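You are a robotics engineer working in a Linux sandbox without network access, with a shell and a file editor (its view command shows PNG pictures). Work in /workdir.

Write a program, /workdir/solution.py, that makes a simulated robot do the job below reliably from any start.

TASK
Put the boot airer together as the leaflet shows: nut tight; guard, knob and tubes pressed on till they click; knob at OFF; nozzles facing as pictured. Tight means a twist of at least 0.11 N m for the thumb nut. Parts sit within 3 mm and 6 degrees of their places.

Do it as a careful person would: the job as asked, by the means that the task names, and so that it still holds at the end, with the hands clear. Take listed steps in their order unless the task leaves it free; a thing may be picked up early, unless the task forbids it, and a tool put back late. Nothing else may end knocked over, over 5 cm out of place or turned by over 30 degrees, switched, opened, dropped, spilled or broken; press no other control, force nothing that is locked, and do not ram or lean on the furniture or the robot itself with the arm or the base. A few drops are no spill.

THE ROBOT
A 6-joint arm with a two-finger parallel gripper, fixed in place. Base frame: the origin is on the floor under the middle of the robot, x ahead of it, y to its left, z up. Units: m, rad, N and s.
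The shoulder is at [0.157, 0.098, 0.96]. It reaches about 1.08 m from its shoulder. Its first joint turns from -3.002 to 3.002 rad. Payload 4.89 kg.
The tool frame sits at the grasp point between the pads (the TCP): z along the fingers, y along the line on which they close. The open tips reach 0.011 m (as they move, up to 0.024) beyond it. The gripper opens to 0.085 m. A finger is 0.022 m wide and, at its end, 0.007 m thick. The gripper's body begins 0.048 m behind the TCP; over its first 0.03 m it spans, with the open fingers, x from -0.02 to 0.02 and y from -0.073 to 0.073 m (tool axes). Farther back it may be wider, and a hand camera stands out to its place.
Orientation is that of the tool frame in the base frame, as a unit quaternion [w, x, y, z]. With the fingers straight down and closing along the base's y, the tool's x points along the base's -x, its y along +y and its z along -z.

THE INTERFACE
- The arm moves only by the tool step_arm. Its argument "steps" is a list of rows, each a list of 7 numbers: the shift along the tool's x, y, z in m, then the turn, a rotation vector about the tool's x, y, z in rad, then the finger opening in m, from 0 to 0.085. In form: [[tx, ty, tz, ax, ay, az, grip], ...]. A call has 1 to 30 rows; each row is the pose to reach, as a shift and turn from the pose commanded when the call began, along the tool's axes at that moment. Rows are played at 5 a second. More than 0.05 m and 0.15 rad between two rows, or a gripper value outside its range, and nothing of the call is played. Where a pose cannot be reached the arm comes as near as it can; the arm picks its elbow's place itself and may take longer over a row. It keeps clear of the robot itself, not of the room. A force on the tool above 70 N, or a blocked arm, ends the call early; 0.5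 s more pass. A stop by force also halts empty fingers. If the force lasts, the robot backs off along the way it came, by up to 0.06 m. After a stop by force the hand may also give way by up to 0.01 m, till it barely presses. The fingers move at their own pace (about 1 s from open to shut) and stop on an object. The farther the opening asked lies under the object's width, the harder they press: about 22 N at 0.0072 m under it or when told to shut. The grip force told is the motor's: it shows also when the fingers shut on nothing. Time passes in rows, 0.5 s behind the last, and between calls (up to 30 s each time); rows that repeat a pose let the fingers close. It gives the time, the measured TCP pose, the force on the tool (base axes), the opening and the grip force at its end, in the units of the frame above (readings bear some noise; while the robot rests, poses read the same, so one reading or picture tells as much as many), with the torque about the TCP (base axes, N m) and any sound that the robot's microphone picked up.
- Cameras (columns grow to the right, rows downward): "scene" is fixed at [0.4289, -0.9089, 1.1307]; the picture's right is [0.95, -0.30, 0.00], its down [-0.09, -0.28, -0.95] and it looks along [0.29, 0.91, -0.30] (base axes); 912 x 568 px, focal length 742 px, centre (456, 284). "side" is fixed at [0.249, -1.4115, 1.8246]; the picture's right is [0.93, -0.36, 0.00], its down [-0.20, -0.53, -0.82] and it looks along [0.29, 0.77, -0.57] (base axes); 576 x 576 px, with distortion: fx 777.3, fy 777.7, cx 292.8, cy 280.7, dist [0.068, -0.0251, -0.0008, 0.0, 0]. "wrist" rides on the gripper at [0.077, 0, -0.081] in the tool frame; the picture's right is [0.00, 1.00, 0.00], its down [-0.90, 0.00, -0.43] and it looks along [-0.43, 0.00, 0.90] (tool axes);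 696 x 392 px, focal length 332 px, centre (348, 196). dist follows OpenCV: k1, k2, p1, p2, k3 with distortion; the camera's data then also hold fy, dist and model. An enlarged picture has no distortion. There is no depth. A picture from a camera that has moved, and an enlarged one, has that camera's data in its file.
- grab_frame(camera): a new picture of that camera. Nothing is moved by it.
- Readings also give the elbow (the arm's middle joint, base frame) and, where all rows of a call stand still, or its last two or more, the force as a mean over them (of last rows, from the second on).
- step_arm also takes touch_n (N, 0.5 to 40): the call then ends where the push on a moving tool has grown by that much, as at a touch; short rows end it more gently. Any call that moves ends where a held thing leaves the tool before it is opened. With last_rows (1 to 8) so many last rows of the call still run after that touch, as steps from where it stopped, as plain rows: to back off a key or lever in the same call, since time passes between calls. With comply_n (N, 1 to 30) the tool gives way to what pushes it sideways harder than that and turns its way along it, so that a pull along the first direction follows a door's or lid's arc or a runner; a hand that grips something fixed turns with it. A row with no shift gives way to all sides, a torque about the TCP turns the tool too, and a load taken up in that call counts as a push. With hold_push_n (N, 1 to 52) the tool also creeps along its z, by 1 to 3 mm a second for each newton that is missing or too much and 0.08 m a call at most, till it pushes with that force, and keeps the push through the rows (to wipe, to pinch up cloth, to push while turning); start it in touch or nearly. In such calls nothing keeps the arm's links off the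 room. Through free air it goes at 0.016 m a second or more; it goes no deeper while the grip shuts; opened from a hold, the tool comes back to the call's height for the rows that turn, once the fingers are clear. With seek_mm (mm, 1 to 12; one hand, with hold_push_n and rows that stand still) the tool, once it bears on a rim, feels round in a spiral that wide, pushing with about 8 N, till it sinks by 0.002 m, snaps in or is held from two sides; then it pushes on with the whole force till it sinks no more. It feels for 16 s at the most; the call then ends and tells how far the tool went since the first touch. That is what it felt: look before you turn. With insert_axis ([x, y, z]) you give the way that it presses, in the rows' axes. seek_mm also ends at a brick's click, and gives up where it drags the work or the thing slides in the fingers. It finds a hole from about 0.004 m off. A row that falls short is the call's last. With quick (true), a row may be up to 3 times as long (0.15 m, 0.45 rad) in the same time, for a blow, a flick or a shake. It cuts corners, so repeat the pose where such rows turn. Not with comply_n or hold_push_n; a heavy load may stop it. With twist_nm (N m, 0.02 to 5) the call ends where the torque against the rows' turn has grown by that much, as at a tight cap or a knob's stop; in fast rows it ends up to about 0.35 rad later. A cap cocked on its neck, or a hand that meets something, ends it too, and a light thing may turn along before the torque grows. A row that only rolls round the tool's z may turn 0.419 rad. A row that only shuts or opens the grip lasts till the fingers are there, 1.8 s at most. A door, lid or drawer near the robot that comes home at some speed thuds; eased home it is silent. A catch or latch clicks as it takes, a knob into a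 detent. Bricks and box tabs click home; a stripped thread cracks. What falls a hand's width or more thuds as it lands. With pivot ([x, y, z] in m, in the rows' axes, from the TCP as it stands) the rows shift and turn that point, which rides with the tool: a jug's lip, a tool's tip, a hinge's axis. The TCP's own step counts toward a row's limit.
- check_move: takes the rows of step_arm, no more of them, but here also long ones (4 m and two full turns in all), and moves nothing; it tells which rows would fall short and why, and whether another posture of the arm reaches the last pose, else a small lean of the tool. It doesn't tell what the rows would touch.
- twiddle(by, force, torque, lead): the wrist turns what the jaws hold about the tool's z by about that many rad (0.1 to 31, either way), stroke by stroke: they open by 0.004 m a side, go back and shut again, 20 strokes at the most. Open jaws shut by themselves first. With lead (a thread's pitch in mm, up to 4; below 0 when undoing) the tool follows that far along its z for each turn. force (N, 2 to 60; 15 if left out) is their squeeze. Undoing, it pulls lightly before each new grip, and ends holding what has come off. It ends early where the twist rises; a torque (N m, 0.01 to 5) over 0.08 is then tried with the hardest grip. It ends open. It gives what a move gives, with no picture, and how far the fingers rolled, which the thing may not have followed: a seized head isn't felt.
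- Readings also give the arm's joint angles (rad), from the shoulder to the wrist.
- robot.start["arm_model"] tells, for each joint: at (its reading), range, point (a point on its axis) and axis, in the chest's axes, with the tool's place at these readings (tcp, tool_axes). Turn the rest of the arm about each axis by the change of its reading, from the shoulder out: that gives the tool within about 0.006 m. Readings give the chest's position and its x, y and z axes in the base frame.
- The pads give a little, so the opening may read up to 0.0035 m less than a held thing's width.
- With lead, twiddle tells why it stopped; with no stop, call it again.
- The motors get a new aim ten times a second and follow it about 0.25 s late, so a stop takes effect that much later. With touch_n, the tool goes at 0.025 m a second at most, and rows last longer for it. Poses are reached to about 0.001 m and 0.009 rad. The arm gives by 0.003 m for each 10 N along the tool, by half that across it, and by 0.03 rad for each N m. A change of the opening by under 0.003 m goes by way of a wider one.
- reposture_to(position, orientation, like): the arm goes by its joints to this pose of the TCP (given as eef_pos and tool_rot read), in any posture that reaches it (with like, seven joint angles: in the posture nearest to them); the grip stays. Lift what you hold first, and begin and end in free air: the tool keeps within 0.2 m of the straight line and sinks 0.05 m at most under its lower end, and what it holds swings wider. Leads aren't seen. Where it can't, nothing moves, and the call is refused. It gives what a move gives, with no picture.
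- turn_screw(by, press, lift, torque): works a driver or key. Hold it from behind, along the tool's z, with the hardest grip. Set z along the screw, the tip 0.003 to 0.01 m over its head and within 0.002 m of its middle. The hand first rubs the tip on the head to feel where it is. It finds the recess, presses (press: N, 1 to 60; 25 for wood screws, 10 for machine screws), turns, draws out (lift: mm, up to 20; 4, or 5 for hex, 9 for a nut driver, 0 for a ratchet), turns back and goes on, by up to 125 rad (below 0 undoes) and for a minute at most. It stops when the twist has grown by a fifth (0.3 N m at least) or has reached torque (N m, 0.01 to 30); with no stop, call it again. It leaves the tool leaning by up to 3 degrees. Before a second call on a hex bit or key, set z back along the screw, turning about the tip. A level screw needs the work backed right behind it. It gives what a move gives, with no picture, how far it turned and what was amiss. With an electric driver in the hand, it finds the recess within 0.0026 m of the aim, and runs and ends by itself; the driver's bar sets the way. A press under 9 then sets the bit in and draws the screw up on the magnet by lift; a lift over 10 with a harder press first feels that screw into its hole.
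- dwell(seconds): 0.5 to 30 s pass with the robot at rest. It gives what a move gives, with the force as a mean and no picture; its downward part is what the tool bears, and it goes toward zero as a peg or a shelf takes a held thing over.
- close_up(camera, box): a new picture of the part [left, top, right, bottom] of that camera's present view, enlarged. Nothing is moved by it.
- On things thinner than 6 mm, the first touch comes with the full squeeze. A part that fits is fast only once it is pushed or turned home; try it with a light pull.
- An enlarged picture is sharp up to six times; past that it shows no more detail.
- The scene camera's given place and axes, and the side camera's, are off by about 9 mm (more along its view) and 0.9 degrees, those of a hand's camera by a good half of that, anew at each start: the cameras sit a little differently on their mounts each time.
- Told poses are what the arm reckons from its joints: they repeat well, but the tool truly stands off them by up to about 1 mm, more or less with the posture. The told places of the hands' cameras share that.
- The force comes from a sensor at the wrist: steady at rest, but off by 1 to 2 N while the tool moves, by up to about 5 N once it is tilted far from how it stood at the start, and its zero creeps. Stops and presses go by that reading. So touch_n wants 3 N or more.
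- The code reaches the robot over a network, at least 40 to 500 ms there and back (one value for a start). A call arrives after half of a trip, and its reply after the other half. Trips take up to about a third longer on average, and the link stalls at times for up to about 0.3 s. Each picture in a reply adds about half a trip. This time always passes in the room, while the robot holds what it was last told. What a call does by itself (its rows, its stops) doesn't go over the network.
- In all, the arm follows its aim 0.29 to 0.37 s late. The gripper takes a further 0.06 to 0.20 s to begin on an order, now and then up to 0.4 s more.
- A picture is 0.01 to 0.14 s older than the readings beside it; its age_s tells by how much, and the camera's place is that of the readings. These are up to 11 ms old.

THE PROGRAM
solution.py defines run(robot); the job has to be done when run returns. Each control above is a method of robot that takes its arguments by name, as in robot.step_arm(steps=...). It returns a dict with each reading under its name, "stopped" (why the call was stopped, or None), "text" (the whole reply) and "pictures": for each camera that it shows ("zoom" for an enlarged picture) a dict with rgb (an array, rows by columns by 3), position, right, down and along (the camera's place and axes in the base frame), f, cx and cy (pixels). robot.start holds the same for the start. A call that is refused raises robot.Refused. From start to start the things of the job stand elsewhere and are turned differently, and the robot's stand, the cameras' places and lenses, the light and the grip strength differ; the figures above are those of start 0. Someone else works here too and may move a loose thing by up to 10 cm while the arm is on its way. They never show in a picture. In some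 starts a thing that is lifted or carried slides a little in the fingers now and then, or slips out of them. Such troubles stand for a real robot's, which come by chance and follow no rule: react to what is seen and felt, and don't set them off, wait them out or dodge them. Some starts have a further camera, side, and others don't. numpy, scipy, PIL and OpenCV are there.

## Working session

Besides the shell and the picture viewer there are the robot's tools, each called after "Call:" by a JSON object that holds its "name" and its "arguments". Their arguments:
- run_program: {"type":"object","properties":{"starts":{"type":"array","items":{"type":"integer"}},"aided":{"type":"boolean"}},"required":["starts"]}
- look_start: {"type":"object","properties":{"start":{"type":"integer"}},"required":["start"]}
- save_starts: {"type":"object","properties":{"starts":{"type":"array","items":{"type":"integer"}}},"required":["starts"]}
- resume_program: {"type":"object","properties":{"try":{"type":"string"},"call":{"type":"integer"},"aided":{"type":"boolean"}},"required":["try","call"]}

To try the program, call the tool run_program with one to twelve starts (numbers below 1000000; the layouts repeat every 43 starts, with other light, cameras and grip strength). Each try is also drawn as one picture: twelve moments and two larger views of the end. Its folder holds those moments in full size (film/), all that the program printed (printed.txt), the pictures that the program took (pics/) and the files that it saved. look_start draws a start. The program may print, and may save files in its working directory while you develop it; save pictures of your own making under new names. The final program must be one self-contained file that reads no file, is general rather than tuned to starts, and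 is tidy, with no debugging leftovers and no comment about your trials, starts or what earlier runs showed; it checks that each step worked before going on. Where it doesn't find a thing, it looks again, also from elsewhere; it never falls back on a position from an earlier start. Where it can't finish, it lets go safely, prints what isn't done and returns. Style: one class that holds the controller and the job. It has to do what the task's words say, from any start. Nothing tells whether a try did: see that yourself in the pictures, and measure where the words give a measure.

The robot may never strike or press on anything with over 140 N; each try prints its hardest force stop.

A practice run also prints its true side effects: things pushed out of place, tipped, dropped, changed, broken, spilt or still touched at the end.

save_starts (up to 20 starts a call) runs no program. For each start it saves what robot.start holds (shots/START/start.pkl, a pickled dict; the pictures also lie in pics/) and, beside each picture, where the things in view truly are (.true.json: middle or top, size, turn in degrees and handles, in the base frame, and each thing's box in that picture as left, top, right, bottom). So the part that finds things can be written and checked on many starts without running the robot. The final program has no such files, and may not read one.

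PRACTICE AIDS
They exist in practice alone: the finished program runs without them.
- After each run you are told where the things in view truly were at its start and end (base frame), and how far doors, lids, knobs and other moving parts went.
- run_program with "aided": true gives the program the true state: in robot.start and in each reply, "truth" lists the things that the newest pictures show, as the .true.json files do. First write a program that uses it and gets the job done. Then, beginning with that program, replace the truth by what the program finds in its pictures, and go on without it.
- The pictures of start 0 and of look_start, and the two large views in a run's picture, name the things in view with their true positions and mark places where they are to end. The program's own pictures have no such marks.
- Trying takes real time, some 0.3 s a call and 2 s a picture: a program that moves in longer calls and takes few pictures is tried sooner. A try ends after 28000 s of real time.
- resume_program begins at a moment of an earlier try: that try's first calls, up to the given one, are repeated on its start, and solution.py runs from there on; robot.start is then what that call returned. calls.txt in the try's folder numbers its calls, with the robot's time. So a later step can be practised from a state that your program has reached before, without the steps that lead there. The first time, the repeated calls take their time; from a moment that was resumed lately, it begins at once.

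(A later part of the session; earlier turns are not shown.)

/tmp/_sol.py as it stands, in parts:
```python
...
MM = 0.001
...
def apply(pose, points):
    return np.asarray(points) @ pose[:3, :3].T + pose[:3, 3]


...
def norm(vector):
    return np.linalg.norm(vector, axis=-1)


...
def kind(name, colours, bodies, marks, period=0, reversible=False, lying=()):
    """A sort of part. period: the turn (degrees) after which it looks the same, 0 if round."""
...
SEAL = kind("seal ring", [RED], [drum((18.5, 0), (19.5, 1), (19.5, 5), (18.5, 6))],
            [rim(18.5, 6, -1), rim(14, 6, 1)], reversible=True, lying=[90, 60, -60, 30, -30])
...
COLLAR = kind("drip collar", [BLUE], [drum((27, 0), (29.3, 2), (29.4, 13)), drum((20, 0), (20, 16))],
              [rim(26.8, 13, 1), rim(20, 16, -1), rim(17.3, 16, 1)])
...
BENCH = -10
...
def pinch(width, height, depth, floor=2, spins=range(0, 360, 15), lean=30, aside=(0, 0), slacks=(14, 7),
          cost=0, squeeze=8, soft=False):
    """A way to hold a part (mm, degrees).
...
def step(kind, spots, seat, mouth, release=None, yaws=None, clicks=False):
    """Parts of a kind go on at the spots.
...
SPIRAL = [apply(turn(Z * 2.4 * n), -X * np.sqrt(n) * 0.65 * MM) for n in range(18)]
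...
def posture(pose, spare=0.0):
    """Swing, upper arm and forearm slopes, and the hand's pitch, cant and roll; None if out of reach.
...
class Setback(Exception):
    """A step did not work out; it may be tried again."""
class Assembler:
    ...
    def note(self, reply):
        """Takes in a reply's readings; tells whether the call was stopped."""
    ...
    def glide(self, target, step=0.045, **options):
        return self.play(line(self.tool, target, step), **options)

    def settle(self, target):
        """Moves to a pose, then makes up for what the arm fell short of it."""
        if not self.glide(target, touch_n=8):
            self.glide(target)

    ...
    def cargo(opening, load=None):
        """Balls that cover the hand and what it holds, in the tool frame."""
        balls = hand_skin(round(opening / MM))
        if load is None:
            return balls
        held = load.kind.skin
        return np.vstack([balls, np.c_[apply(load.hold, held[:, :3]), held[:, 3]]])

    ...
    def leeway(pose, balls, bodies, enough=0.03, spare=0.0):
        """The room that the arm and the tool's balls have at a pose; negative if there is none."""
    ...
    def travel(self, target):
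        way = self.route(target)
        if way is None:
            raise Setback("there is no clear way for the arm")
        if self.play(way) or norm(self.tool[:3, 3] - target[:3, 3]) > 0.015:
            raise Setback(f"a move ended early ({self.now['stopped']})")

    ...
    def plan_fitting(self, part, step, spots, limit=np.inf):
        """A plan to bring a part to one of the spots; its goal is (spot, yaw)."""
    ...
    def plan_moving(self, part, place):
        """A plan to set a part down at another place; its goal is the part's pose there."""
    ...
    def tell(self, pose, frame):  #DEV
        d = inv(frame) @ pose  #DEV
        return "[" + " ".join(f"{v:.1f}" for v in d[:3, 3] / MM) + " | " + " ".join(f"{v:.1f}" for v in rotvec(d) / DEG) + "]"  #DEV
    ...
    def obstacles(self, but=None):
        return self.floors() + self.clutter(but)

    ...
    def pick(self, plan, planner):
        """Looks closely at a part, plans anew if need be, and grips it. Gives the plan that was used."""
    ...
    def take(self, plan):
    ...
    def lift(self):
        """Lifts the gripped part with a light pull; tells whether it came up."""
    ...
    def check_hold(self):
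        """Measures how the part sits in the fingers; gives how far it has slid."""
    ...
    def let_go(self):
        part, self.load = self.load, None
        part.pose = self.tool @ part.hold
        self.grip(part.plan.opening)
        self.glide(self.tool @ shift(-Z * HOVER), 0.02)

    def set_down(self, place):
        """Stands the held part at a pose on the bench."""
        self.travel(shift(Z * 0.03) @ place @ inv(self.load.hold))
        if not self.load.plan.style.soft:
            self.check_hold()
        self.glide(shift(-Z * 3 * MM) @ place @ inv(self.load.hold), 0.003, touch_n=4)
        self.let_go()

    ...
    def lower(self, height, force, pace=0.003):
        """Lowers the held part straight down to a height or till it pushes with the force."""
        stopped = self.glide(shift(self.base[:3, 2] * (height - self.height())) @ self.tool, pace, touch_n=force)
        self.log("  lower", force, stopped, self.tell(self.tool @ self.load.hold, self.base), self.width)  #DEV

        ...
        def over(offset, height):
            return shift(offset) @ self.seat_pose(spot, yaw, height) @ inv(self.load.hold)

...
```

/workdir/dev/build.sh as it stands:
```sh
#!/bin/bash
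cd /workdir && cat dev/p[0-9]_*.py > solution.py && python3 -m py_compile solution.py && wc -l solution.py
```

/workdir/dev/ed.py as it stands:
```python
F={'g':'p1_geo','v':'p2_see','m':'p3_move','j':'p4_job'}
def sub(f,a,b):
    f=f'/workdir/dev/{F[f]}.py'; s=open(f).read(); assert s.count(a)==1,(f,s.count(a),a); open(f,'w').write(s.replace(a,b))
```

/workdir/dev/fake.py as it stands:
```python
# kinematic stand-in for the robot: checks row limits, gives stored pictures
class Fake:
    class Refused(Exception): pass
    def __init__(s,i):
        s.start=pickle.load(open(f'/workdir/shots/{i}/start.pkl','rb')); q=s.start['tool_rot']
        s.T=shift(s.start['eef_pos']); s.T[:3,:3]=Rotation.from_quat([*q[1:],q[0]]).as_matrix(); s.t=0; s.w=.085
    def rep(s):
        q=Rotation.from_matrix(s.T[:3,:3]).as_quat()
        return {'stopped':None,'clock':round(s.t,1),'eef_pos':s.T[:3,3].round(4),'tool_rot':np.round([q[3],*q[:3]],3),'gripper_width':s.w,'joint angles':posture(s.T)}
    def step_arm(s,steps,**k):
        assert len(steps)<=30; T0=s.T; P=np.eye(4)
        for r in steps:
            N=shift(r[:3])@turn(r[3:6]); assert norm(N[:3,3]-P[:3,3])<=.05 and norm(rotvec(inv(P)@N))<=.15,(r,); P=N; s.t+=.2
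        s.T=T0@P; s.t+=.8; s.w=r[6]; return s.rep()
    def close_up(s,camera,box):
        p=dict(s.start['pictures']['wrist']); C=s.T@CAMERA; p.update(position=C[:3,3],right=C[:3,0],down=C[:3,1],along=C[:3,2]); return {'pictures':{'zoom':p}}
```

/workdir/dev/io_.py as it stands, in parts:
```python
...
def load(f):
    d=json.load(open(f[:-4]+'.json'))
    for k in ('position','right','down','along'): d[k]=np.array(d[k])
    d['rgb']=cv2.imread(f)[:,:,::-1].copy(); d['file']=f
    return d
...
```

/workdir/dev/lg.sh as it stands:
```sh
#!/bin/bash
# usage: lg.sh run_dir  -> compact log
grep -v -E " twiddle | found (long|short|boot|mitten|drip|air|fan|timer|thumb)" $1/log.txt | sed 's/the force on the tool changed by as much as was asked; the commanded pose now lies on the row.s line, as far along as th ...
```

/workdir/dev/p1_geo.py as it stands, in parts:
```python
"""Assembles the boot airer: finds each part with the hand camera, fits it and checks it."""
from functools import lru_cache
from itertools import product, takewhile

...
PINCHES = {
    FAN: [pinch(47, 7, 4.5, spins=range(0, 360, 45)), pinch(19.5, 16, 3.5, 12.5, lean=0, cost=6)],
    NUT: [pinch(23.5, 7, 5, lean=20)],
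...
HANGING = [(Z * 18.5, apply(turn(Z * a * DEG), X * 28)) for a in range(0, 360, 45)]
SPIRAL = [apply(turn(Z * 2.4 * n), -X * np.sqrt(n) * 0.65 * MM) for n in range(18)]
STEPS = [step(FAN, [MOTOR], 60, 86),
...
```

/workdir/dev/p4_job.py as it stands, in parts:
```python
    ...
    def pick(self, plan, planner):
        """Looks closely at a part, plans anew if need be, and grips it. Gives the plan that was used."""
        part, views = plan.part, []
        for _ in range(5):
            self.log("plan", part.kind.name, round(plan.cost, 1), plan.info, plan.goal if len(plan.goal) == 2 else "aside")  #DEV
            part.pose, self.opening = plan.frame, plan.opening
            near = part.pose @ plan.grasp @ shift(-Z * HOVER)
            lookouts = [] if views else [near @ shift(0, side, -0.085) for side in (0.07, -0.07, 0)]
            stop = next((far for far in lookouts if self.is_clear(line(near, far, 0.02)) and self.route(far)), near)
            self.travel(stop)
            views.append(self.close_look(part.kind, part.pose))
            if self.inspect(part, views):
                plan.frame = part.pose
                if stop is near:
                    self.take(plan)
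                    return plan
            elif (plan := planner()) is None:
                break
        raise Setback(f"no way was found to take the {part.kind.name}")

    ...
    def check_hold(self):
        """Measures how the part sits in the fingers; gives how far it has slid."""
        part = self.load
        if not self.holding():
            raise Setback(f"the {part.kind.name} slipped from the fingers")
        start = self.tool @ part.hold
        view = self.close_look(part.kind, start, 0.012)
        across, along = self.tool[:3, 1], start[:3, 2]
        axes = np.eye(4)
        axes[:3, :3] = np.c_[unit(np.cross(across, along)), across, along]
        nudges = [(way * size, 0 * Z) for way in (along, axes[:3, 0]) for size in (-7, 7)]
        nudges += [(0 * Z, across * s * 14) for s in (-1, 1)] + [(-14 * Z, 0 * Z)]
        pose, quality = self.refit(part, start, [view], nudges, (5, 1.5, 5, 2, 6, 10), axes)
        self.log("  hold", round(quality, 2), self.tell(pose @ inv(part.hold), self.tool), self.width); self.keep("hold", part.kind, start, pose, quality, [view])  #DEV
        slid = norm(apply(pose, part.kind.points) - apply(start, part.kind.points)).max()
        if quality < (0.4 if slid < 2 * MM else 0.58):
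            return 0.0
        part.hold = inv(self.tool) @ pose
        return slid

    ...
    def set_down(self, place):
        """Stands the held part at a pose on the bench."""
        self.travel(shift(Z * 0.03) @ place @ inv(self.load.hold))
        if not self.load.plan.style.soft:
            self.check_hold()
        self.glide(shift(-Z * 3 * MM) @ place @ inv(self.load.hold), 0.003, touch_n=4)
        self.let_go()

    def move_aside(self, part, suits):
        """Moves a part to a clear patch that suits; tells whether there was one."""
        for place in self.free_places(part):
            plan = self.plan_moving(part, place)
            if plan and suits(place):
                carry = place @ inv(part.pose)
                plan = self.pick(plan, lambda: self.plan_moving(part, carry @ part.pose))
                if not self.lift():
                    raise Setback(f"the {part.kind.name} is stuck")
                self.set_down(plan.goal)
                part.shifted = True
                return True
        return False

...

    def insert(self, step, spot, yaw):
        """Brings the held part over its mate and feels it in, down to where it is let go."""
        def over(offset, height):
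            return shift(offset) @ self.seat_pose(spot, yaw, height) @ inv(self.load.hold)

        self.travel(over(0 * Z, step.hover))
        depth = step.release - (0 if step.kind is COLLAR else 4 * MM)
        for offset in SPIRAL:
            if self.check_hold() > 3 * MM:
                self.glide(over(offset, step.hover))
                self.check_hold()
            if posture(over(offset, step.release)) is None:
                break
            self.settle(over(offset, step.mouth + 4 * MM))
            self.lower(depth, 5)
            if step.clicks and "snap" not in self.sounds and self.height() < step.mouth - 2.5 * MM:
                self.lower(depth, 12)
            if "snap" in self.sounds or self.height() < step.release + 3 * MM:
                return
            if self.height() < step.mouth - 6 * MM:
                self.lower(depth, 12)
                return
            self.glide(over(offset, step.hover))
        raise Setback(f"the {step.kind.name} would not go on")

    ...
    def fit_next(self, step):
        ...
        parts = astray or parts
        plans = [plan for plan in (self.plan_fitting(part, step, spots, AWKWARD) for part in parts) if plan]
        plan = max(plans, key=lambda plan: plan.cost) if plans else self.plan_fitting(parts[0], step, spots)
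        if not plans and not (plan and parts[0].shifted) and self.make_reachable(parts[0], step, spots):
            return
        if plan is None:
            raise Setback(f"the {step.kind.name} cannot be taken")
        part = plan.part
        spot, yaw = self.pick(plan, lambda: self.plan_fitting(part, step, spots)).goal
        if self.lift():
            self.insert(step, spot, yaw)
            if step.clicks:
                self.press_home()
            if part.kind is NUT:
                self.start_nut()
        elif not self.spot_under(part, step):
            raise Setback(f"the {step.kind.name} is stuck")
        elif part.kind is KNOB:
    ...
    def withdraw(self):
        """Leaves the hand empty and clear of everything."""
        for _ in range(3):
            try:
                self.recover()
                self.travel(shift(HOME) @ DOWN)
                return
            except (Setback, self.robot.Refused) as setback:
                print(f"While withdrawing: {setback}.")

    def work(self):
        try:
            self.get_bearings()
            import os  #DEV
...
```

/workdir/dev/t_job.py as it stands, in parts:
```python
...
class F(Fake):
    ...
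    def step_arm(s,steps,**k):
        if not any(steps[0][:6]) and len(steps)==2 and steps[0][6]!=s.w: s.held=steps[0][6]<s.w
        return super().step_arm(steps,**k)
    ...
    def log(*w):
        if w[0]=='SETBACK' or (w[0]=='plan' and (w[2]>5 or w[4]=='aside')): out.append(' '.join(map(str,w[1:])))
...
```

View /tmp/m.png

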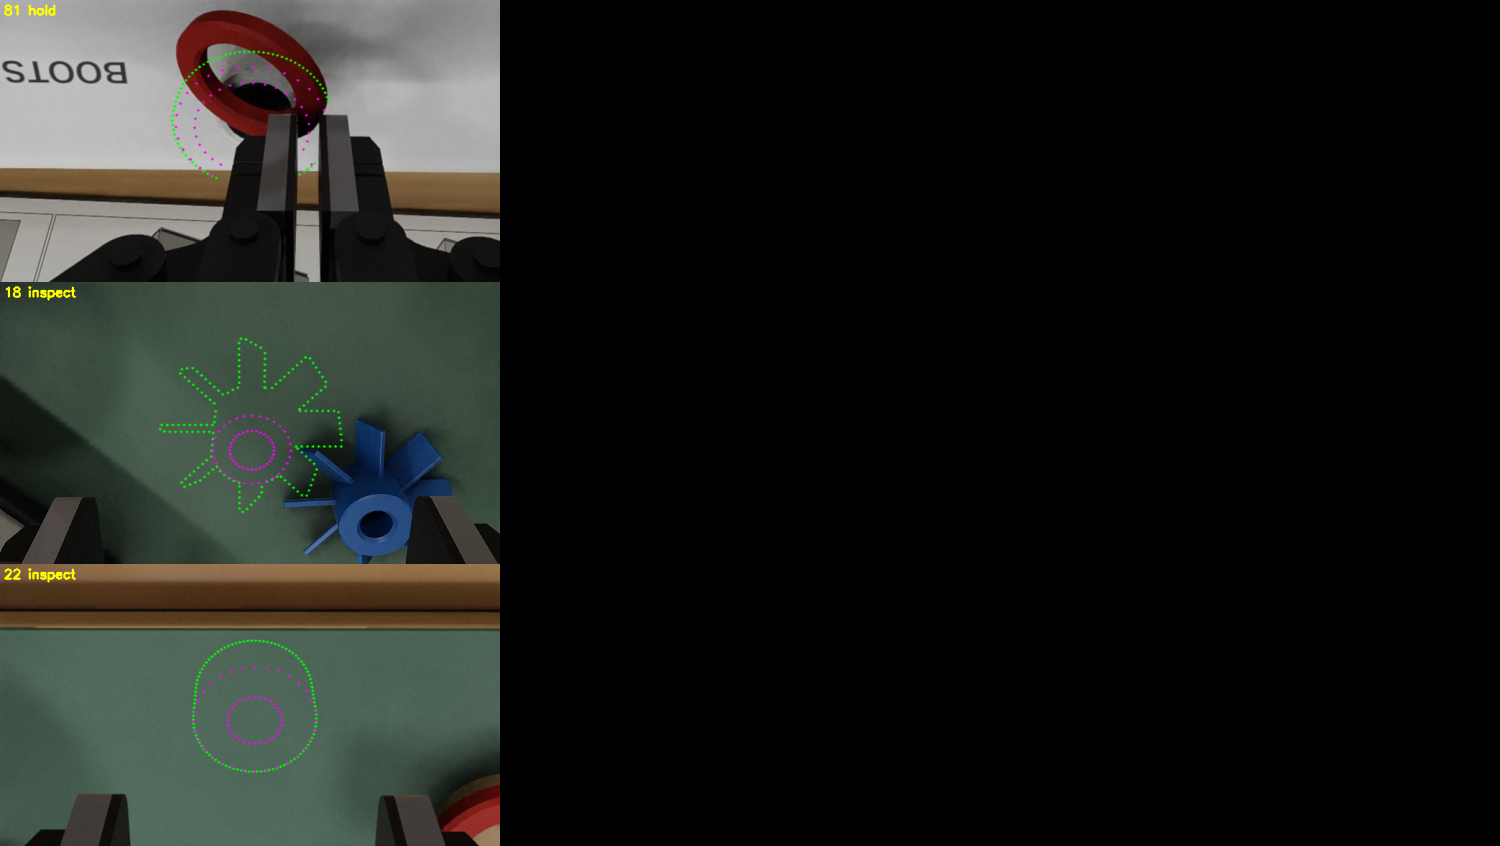

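```bash
cd /workdir; export OMP_NUM_THREADS=1; cat > /tmp/e.py <<'E'
exec(open('/workdir/dev/ed.py').read())
sub('g',"FAN: [pinch(47, 7, 4.5, spins=range(0, 360, 45)), pinch(19.5, 16, 3.5, 12.5, lean=0, cost=6)],",
 "FAN: [pinch(19.5, 16, 3.5, 12.5, lean=0), pinch(47, 6, 4.5, 1.5, spins=range(0, 360, 45), cost=6)],")
sub('g',"for n in range(18)]","for n in range(10)]")
sub('j','''        slid = norm(apply(pose, part.kind.points) - apply(start, part.kind.points)).max()
        if quality < (0.4 if slid < 2 * MM else 0.58):
            return 0.0
''','''        slid = norm(apply(pose, part.kind.points) - apply(start, part.kind.points)).max()
        if quality < (0.35 if slid < 2 * MM else 0.5):
            raise Setback(f"the {part.kind.name} has twisted in the fingers")
''')
sub('j','''        if not self.load.plan.style.soft:
            self.check_hold()
''','''        if not self.load.plan.style.soft:
            with suppress(Setback):
                self.check_hold()
''')
sub('g','''from functools import lru_cache
''','''from contextlib import suppress
from functools import lru_cache
''')
sub('j','''        for offset in SPIRAL:
            if self.check_hold() > 3 * MM:
                self.glide(over(offset, step.hover))
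                self.check_hold()
            if posture(over(offset, step.release)) is None:
                break
            self.settle(over(offset, step.mouth + 4 * MM))
            self.lower(depth, 5)
            if step.clicks and "snap" not in self.sounds and self.height() < step.mouth - 2.5 * MM:
                self.lower(depth, 12)
            if "snap" in self.sounds or self.height() < step.release + 3 * MM:
                return
''','''        for misses, offset in enumerate(SPIRAL):
            if self.check_hold() > 3 * MM:
                self.travel(over(offset, step.hover))
                self.check_hold()
            if any(self.leeway(over(offset, height), self.cargo(self.width), self.obstacles(), spare=0.2) < -3 * MM
                   for height in (step.release, step.hover)):
                break
            self.settle(over(offset, step.mouth + 4 * MM))
            self.lower(depth, 5)
            if step.clicks and not is_in() and self.height() < step.mouth - 2.5 * MM:
                self.lower(depth, 12)
            if misses > 2 and step.kind is not SEAL and not is_in() and self.height() > step.mouth - 6 * MM:
                self.feel_about()
            if is_in():
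                return
''')
sub('j','''        self.travel(over(0 * Z, step.hover))
''','''        def is_in():
            return "snap" in self.sounds or self.height() < step.release + 3 * MM

        self.travel(over(0 * Z, step.hover))
''')
sub('j','''    def insert(self, step, spot, yaw):''','''    def feel_about(self):
        """Rubs the held part round on its mate's rim till it sinks."""
        self.note(self.robot.step_arm(steps=[[0, 0, 0, 0, 0, 0, self.opening]], hold_push_n=4, seek_mm=3,
                                      insert_axis=(-self.tool[2, :3]).tolist()))
        self.log("  seek", self.tell(self.tool @ self.load.hold, self.base))  #DEV

    def insert(self, step, spot, yaw):''')
sub('j','''                print(f"While withdrawing: {setback}.")
''','''                print(f"While withdrawing: {setback}.")
        if self.load:
            self.lower(BENCH * MM, 4, 0.005)
            self.let_go()
''')
E
python3 /tmp/e.py; bash dev/build.sh; ls /tmp/w*.pkl | wc -l; python3 dev/t_job.py 0; python3 dev/t_job.py 1
```

```text
1653 solution.py
12
0 18s sim 521 ['long tube 8.7 (0, 0.0, 80, 46) ((50, 62), 225)', 'long tube 8.7 (0, 0.0, 80, 46) ((50, 62), 225)', 'mitten nozzle 5.5 (1, 270.0, -10, 64) ((-20, -128), 90)', 'mitten nozzle 5.5 (1, 270.0, -10, 64) ((-20, -128), 90)', 'boot nozzle 13.8 (2, 90.0, 110, 75) aside', 'boot nozzle 13.8 (2, 90.0, 110, 75) aside', 'boot nozzle 12.2 (2, 90.0, 40, 75) ((50, 62), 0)', 'boot nozzle 12.2 (2, 90.0, 40, 75) ((50, 62), 0)'] The boot airer is assembled.
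2 18s sim 510 ['mitten nozzle 11.7 (1, 270.0, -90, 64) aside', 'mitten nozzle 11.7 (1, 270.0, -90, 64) aside', 'mitten nozzle 13.5 (1, 270.0, -70, 64) ((-20, 128), 90)', 'mitten nozzle 13.5 (1, 270.0, -70, 64) ((-20, 128), 90)'] The boot airer is assembled.
4 20s sim 488 ['long tube 7.4 (0, 0.0, 60, 46) ((50, 62), 300)', 'long tube 7.4 (0, 0.0, 60, 46) ((50, 62), 300)'] The boot airer is assembled.
7 17s sim 475 ['short tube 12.8 (2, 0.0, 70, 46) ((-20, -128), 240)', 'short tube 12.8 (2, 0.0, 70, 46) ((-20, -128), 240)'] The boot airer is assembled.
13 13s sim 484 [] The boot airer is assembled.
18 15s sim 526 ['long tube 7.0 (0, 0.0, 60, 46) ((50, -62), 300)', 'long tube 7.0 (0, 0.0, 60, 46) ((50, -62), 300)', 'mitten nozzle 13.1 (1, 270.0, -100, 64) aside', 'mitten nozzle 13.1 (1, 270.0, -100, 64) aside', 'mitten nozzle 13.7 (1, 270.0, -70, 64) ((-20, 128), 90)', 'mitten nozzle 13.7 (1, 270.0, -70, 64) ((-20, 128), 90)', 'boot nozzle 12.2 (3, -90.0, 60, 75) ((50, -62), 0)', 'boot nozzle 12.2 (3, -90.0, 60, 75) ((50, -62), 0)'] The boot airer is assembled.
1 16s sim 479 ['short tube 6.8 (0, 0.0, 70, 46) ((-20, 128), 30)', 'short tube 6.8 (0, 0.0, 70, 46) ((-20, 128), 30)', 'mitten nozzle 5.5 (1, 270.0, 10, 64) ((-20, -128), 90)', 'mitten nozzle 5.5 (1, 270.0, 10, 64) ((-20, -128), 90)'] The boot airer is assembled.
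3 11s sim 473 [] The boot airer is assembled.
6 19s sim 502 ['mitten nozzle 12.4 (1, 270.0, -100, 64) aside', 'mitten nozzle 12.4 (1, 270.0, -100, 64) aside', 'mitten nozzle 13.6 (1, 270.0, -70, 64) ((-20, 128), 90)', 'mitten nozzle 13.6 (1, 270.0, -70, 64) ((-20, 128), 90)'] The boot airer is assembled.
12 16s sim 474 ['short tube 7.2 (0, 0.0, 50, 46) ((-20, 128), 315)', 'short tube 7.2 (0, 0.0, 50, 46) ((-20, 128), 315)'] The boot airer is assembled.
17 14s sim 476 ['long tube 7.2 (0, 0.0, 70, 46) ((50, -62), 300)', 'long tube 7.2 (0, 0.0, 70, 46) ((50, -62), 300)'] The boot airer is assembled.
19 13s sim 480 [] The boot airer is assembled.
```

```bash
cd /workdir; export OMP_NUM_THREADS=1; cat > /tmp/e.py <<'E'
exec(open('/workdir/dev/ed.py').read())
sub('j','''plans anew if need be, and grips it. Gives the plan that was used."""''','''plans anew if need be, and grips it. Gives the plan used, or None."""''')
sub('j','''            elif (plan := planner()) is None:
                break
        raise Setback(f"no way was found to take the {part.kind.name}")''','''            elif (plan := planner()) is None:
                return None
        raise Setback(f"the {part.kind.name} does not keep its place")''')
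sub('j','''                plan = self.pick(plan, lambda: self.plan_moving(part, carry @ part.pose))
                if not self.lift():
                    raise Setback(f"the {part.kind.name} is stuck")
                self.set_down(plan.goal)
                part.shifted = True
''','''                if self.pick(plan, lambda: self.plan_moving(part, carry @ part.pose)):
                    if not self.lift():
                        raise Setback(f"the {part.kind.name} is stuck")
                    self.set_down(part.plan.goal)
                    part.shifted = True
''')
sub('j','''        spot, yaw = self.pick(plan, lambda: self.plan_fitting(part, step, spots)).goal
''','''        if not self.pick(plan, lambda: self.plan_fitting(part, step, spots)):
            return
        spot, yaw = part.plan.goal
''')
sub('j','''plans anew if need be, and grips it. Gives the plan used, or None."""''','''plans anew if need be, and grips it; tells whether there was a way."""''')
sub('j','''                    self.take(plan)
                    return plan
            elif (plan := planner()) is None:
                return None
''','''                    self.take(plan)
                    return True
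            elif (plan := planner()) is None:
                return False
''')
E
python3 /tmp/e.py; bash dev/build.sh; for r in runs/01[2-9]_* runs/02[0-2]_*; do [ -f $r/log.txt ] && grep -H "SETBACK.*slipped" $r/log.txt | grep -v seal | cut -c6-100; done; grep -c thud runs/02[0-2]_*/log.txt | grep -v ":0"
```

```text
1655 solution.py
013_start0/log.txt:108 #23 SETBACK the thumb nut slipped from the fingers
013_start0/log.txt:802 #112 SETBACK the boot nozzle slipped from the fingers
020_start45/log.txt:653 #72 SETBACK the long tube slipped from the fingers
runs/020_start47/log.txt:1
runs/021_start44/log.txt:1
runs/021_start48/log.txt:1
runs/022_start49/log.txt:1
```

```bash
cd /workdir; for r in 020_start47 021_start44 021_start48 022_start49; do echo == $r; bash dev/lg.sh runs/$r | grep -B3 -A4 thud | cut -c1-150; done; grep -c "left the tool" runs/02[0-2]_*/log.txt | grep -v ":0"
```

```text
== 020_start47
518 #71 plan short tube 0.0 (0, 0.0, 0, 46) ((-20, 128), 0)
519 #72   inspect 0.85 [0.3 -0.4 -0.1 | 0.1 -0.1 -0.0] [104.6 -320.9 -0.1 | 0.1 -0.1 0.0]
525 #72   grip [-0.4 0.4 -0.4 | 0.3 -0.2 -0.1] 0.0321 22.1 [0.3, -0.3, 0.6]
530 #72     stopped in row 11: the held thing left the tool thud [-0.3, 2.1, 0.5]
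530 #72 SETBACK a move ended early (stopped in row 11: the held thing left the tool)
558 #82 base 0.51 [-0.0 0.2 0.0 | 0.0 0.0 -0.0]
558 #82 plan short tube 9.3 (0, 0.0, 70, 46) ((-20, 128), 300)
572 #83   inspect 0.91 [0.4 0.1 1.5 | -0.6 1.1 0.0] [187.0 -257.7 6.7 | -1.1 -88.4 -1.1]
== 021_start44
666 #80   lower 5 True [50.3 -62.3 174.3 | -0.3 0.2 -75.1] 0.0573
668 #80     stopped in row 4: touch None [0.4, -0.3, -0.1]
668 #80   lower 12 True [50.4 -62.2 172.6 | -0.3 0.2 -75.1] 0.0568
670 #80     None thud [0.2, -0.8, 0.8]
671 #81   seated 0.9 [0.0 0.8 -1.0 | 3.4 -0.8 -0.0]
671 #81 plan drip collar 0.0 (0, 0.0, 0, 72) ((50, 62), 0)
674 #82   inspect 0.99 [-0.7 -0.1 0.2 | -0.4 -0.7 0.0] [-130.4 -212.9 0.2 | -0.4 -0.7 0.0]
674 #82 plan drip collar 0.0 (0, 0.0, 0, 72) ((50, 62), 0)
== 021_start48
615 #71 plan long tube 0.0 (0, 0.0, 0, 46) ((50, -62), 0)
617 #72   inspect 0.76 [0.6 -0.6 -1.1 | 0.1 -0.0 0.0] [-102.9 420.9 -1.1 | 0.1 -0.0 -0.0]
623 #72   grip [0.1 0.2 -0.0 | 0.4 0.2 0.0] 0.0312 22.5 [-0.2, 0.8, -0.7]
628 #72     stopped in row 8: the held thing left the tool thud [0.8, -1.5, -0.4]
628 #72 SETBACK a move ended early (stopped in row 8: the held thing left the tool)
666 #82 base 0.61 [-0.6 0.4 0.0 | 0.0 0.0 -0.1]
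666 #82 plan long tube 0.4 (0, 300.0, 0, 46) ((50, -62), 60)
680 #83   inspect 0.88 [0.4 0.6 0.9 | -0.1 -0.0 0.0] [-161.8 -333.5 0.9 | -0.1 -0.0 0.0]
== 022_start49
459 #42 plan seal ring 0.0 (0, 0.0, 0, 20) ((-20, 128), 0)
462 #43   inspect 1.0 [0.2 -0.3 -0.6 | -0.1 -0.5 -0.0] [-212.0 -235.1 7.4 | -0.1 -0.5 -0.0]
470 #43   grip [-0.4 -0.3 -0.1 | -0.2 -0.2 0.2] 0.0117 18.8 [0.1, 0.5, 0.8]
475 #43     stopped in row 9: the held thing left the tool thud [0.0, 0.7, -0.4]
475 #43 SETBACK a move ended early (stopped in row 9: the held thing left the tool)
515 #53 base 0.54 [-0.1 -0.1 0.0 | 0.0 0.0 -0.1]
515 #53 found seal ring 0.94 [-96.3 -187.5 0.9 | 1.2 2.7 -0.0]
515 #53 found seal ring 0.85 [-211.9 234.8 8.3 | 1.7 -1.2 -0.0]
runs/020_start45/log.txt:1
runs/020_start47/log.txt:2
runs/020_start57/log.txt:4
runs/021_start48/log.txt:2
runs/022_start22/log.txt:1
runs/022_start49/log.txt:5
```

```bash
cd /workdir; export OMP_NUM_THREADS=1; cat > /tmp/e.py <<'E'
exec(open('/workdir/dev/ed.py').read())
sub('j','''            if self.height() < step.mouth - 6 * MM:
                self.lower(depth, 12)
''','''            if self.height() < step.mouth - 6 * MM and (step.kind is not COLLAR or misses > 6):
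                self.lower(depth, 12)
''')
sub('j','''self.height() < step.release + 3 * MM

''','''self.height() < step.release + (0.02 if slides else 3 * MM)

''')
sub('j','''        depth = step.release - (0 if step.kind is COLLAR else 4 * MM)
''','''        slides = step.kind is COLLAR
        depth = step.release - (0 if slides else 4 * MM)
''')
sub('j',"(step.kind is not COLLAR or misses > 6)","(not slides or misses > 6)")
E
python3 /tmp/e.py; bash dev/build.sh; python3 dev/t_far.py 0 0 2>&1 | cut -c1-150 | tail -22
```

```text
1656 solution.py
0 1 9s ok [] ['long tube 7.1 (0, 0.0, 80, 46) aside', '^early@fan wheel']
6 1 6s ok [] ['mitten nozzle 28.6 (2, 285.0, 120, 48) aside', '^early@fan wheel']
7 0 9s ok [] ['short tube 13.2 (2, 0.0, 70, 46) ((-20, -128), 240)']
7 1 3s ok [] ['boot nozzle 6.3 (2, 90.0, -20, 75) aside', '^early@fan wheel']
8 0 9s ok [] ['boot nozzle 11.7 (0, 0.0, -50, 44) aside', '^early@fan wheel']
```

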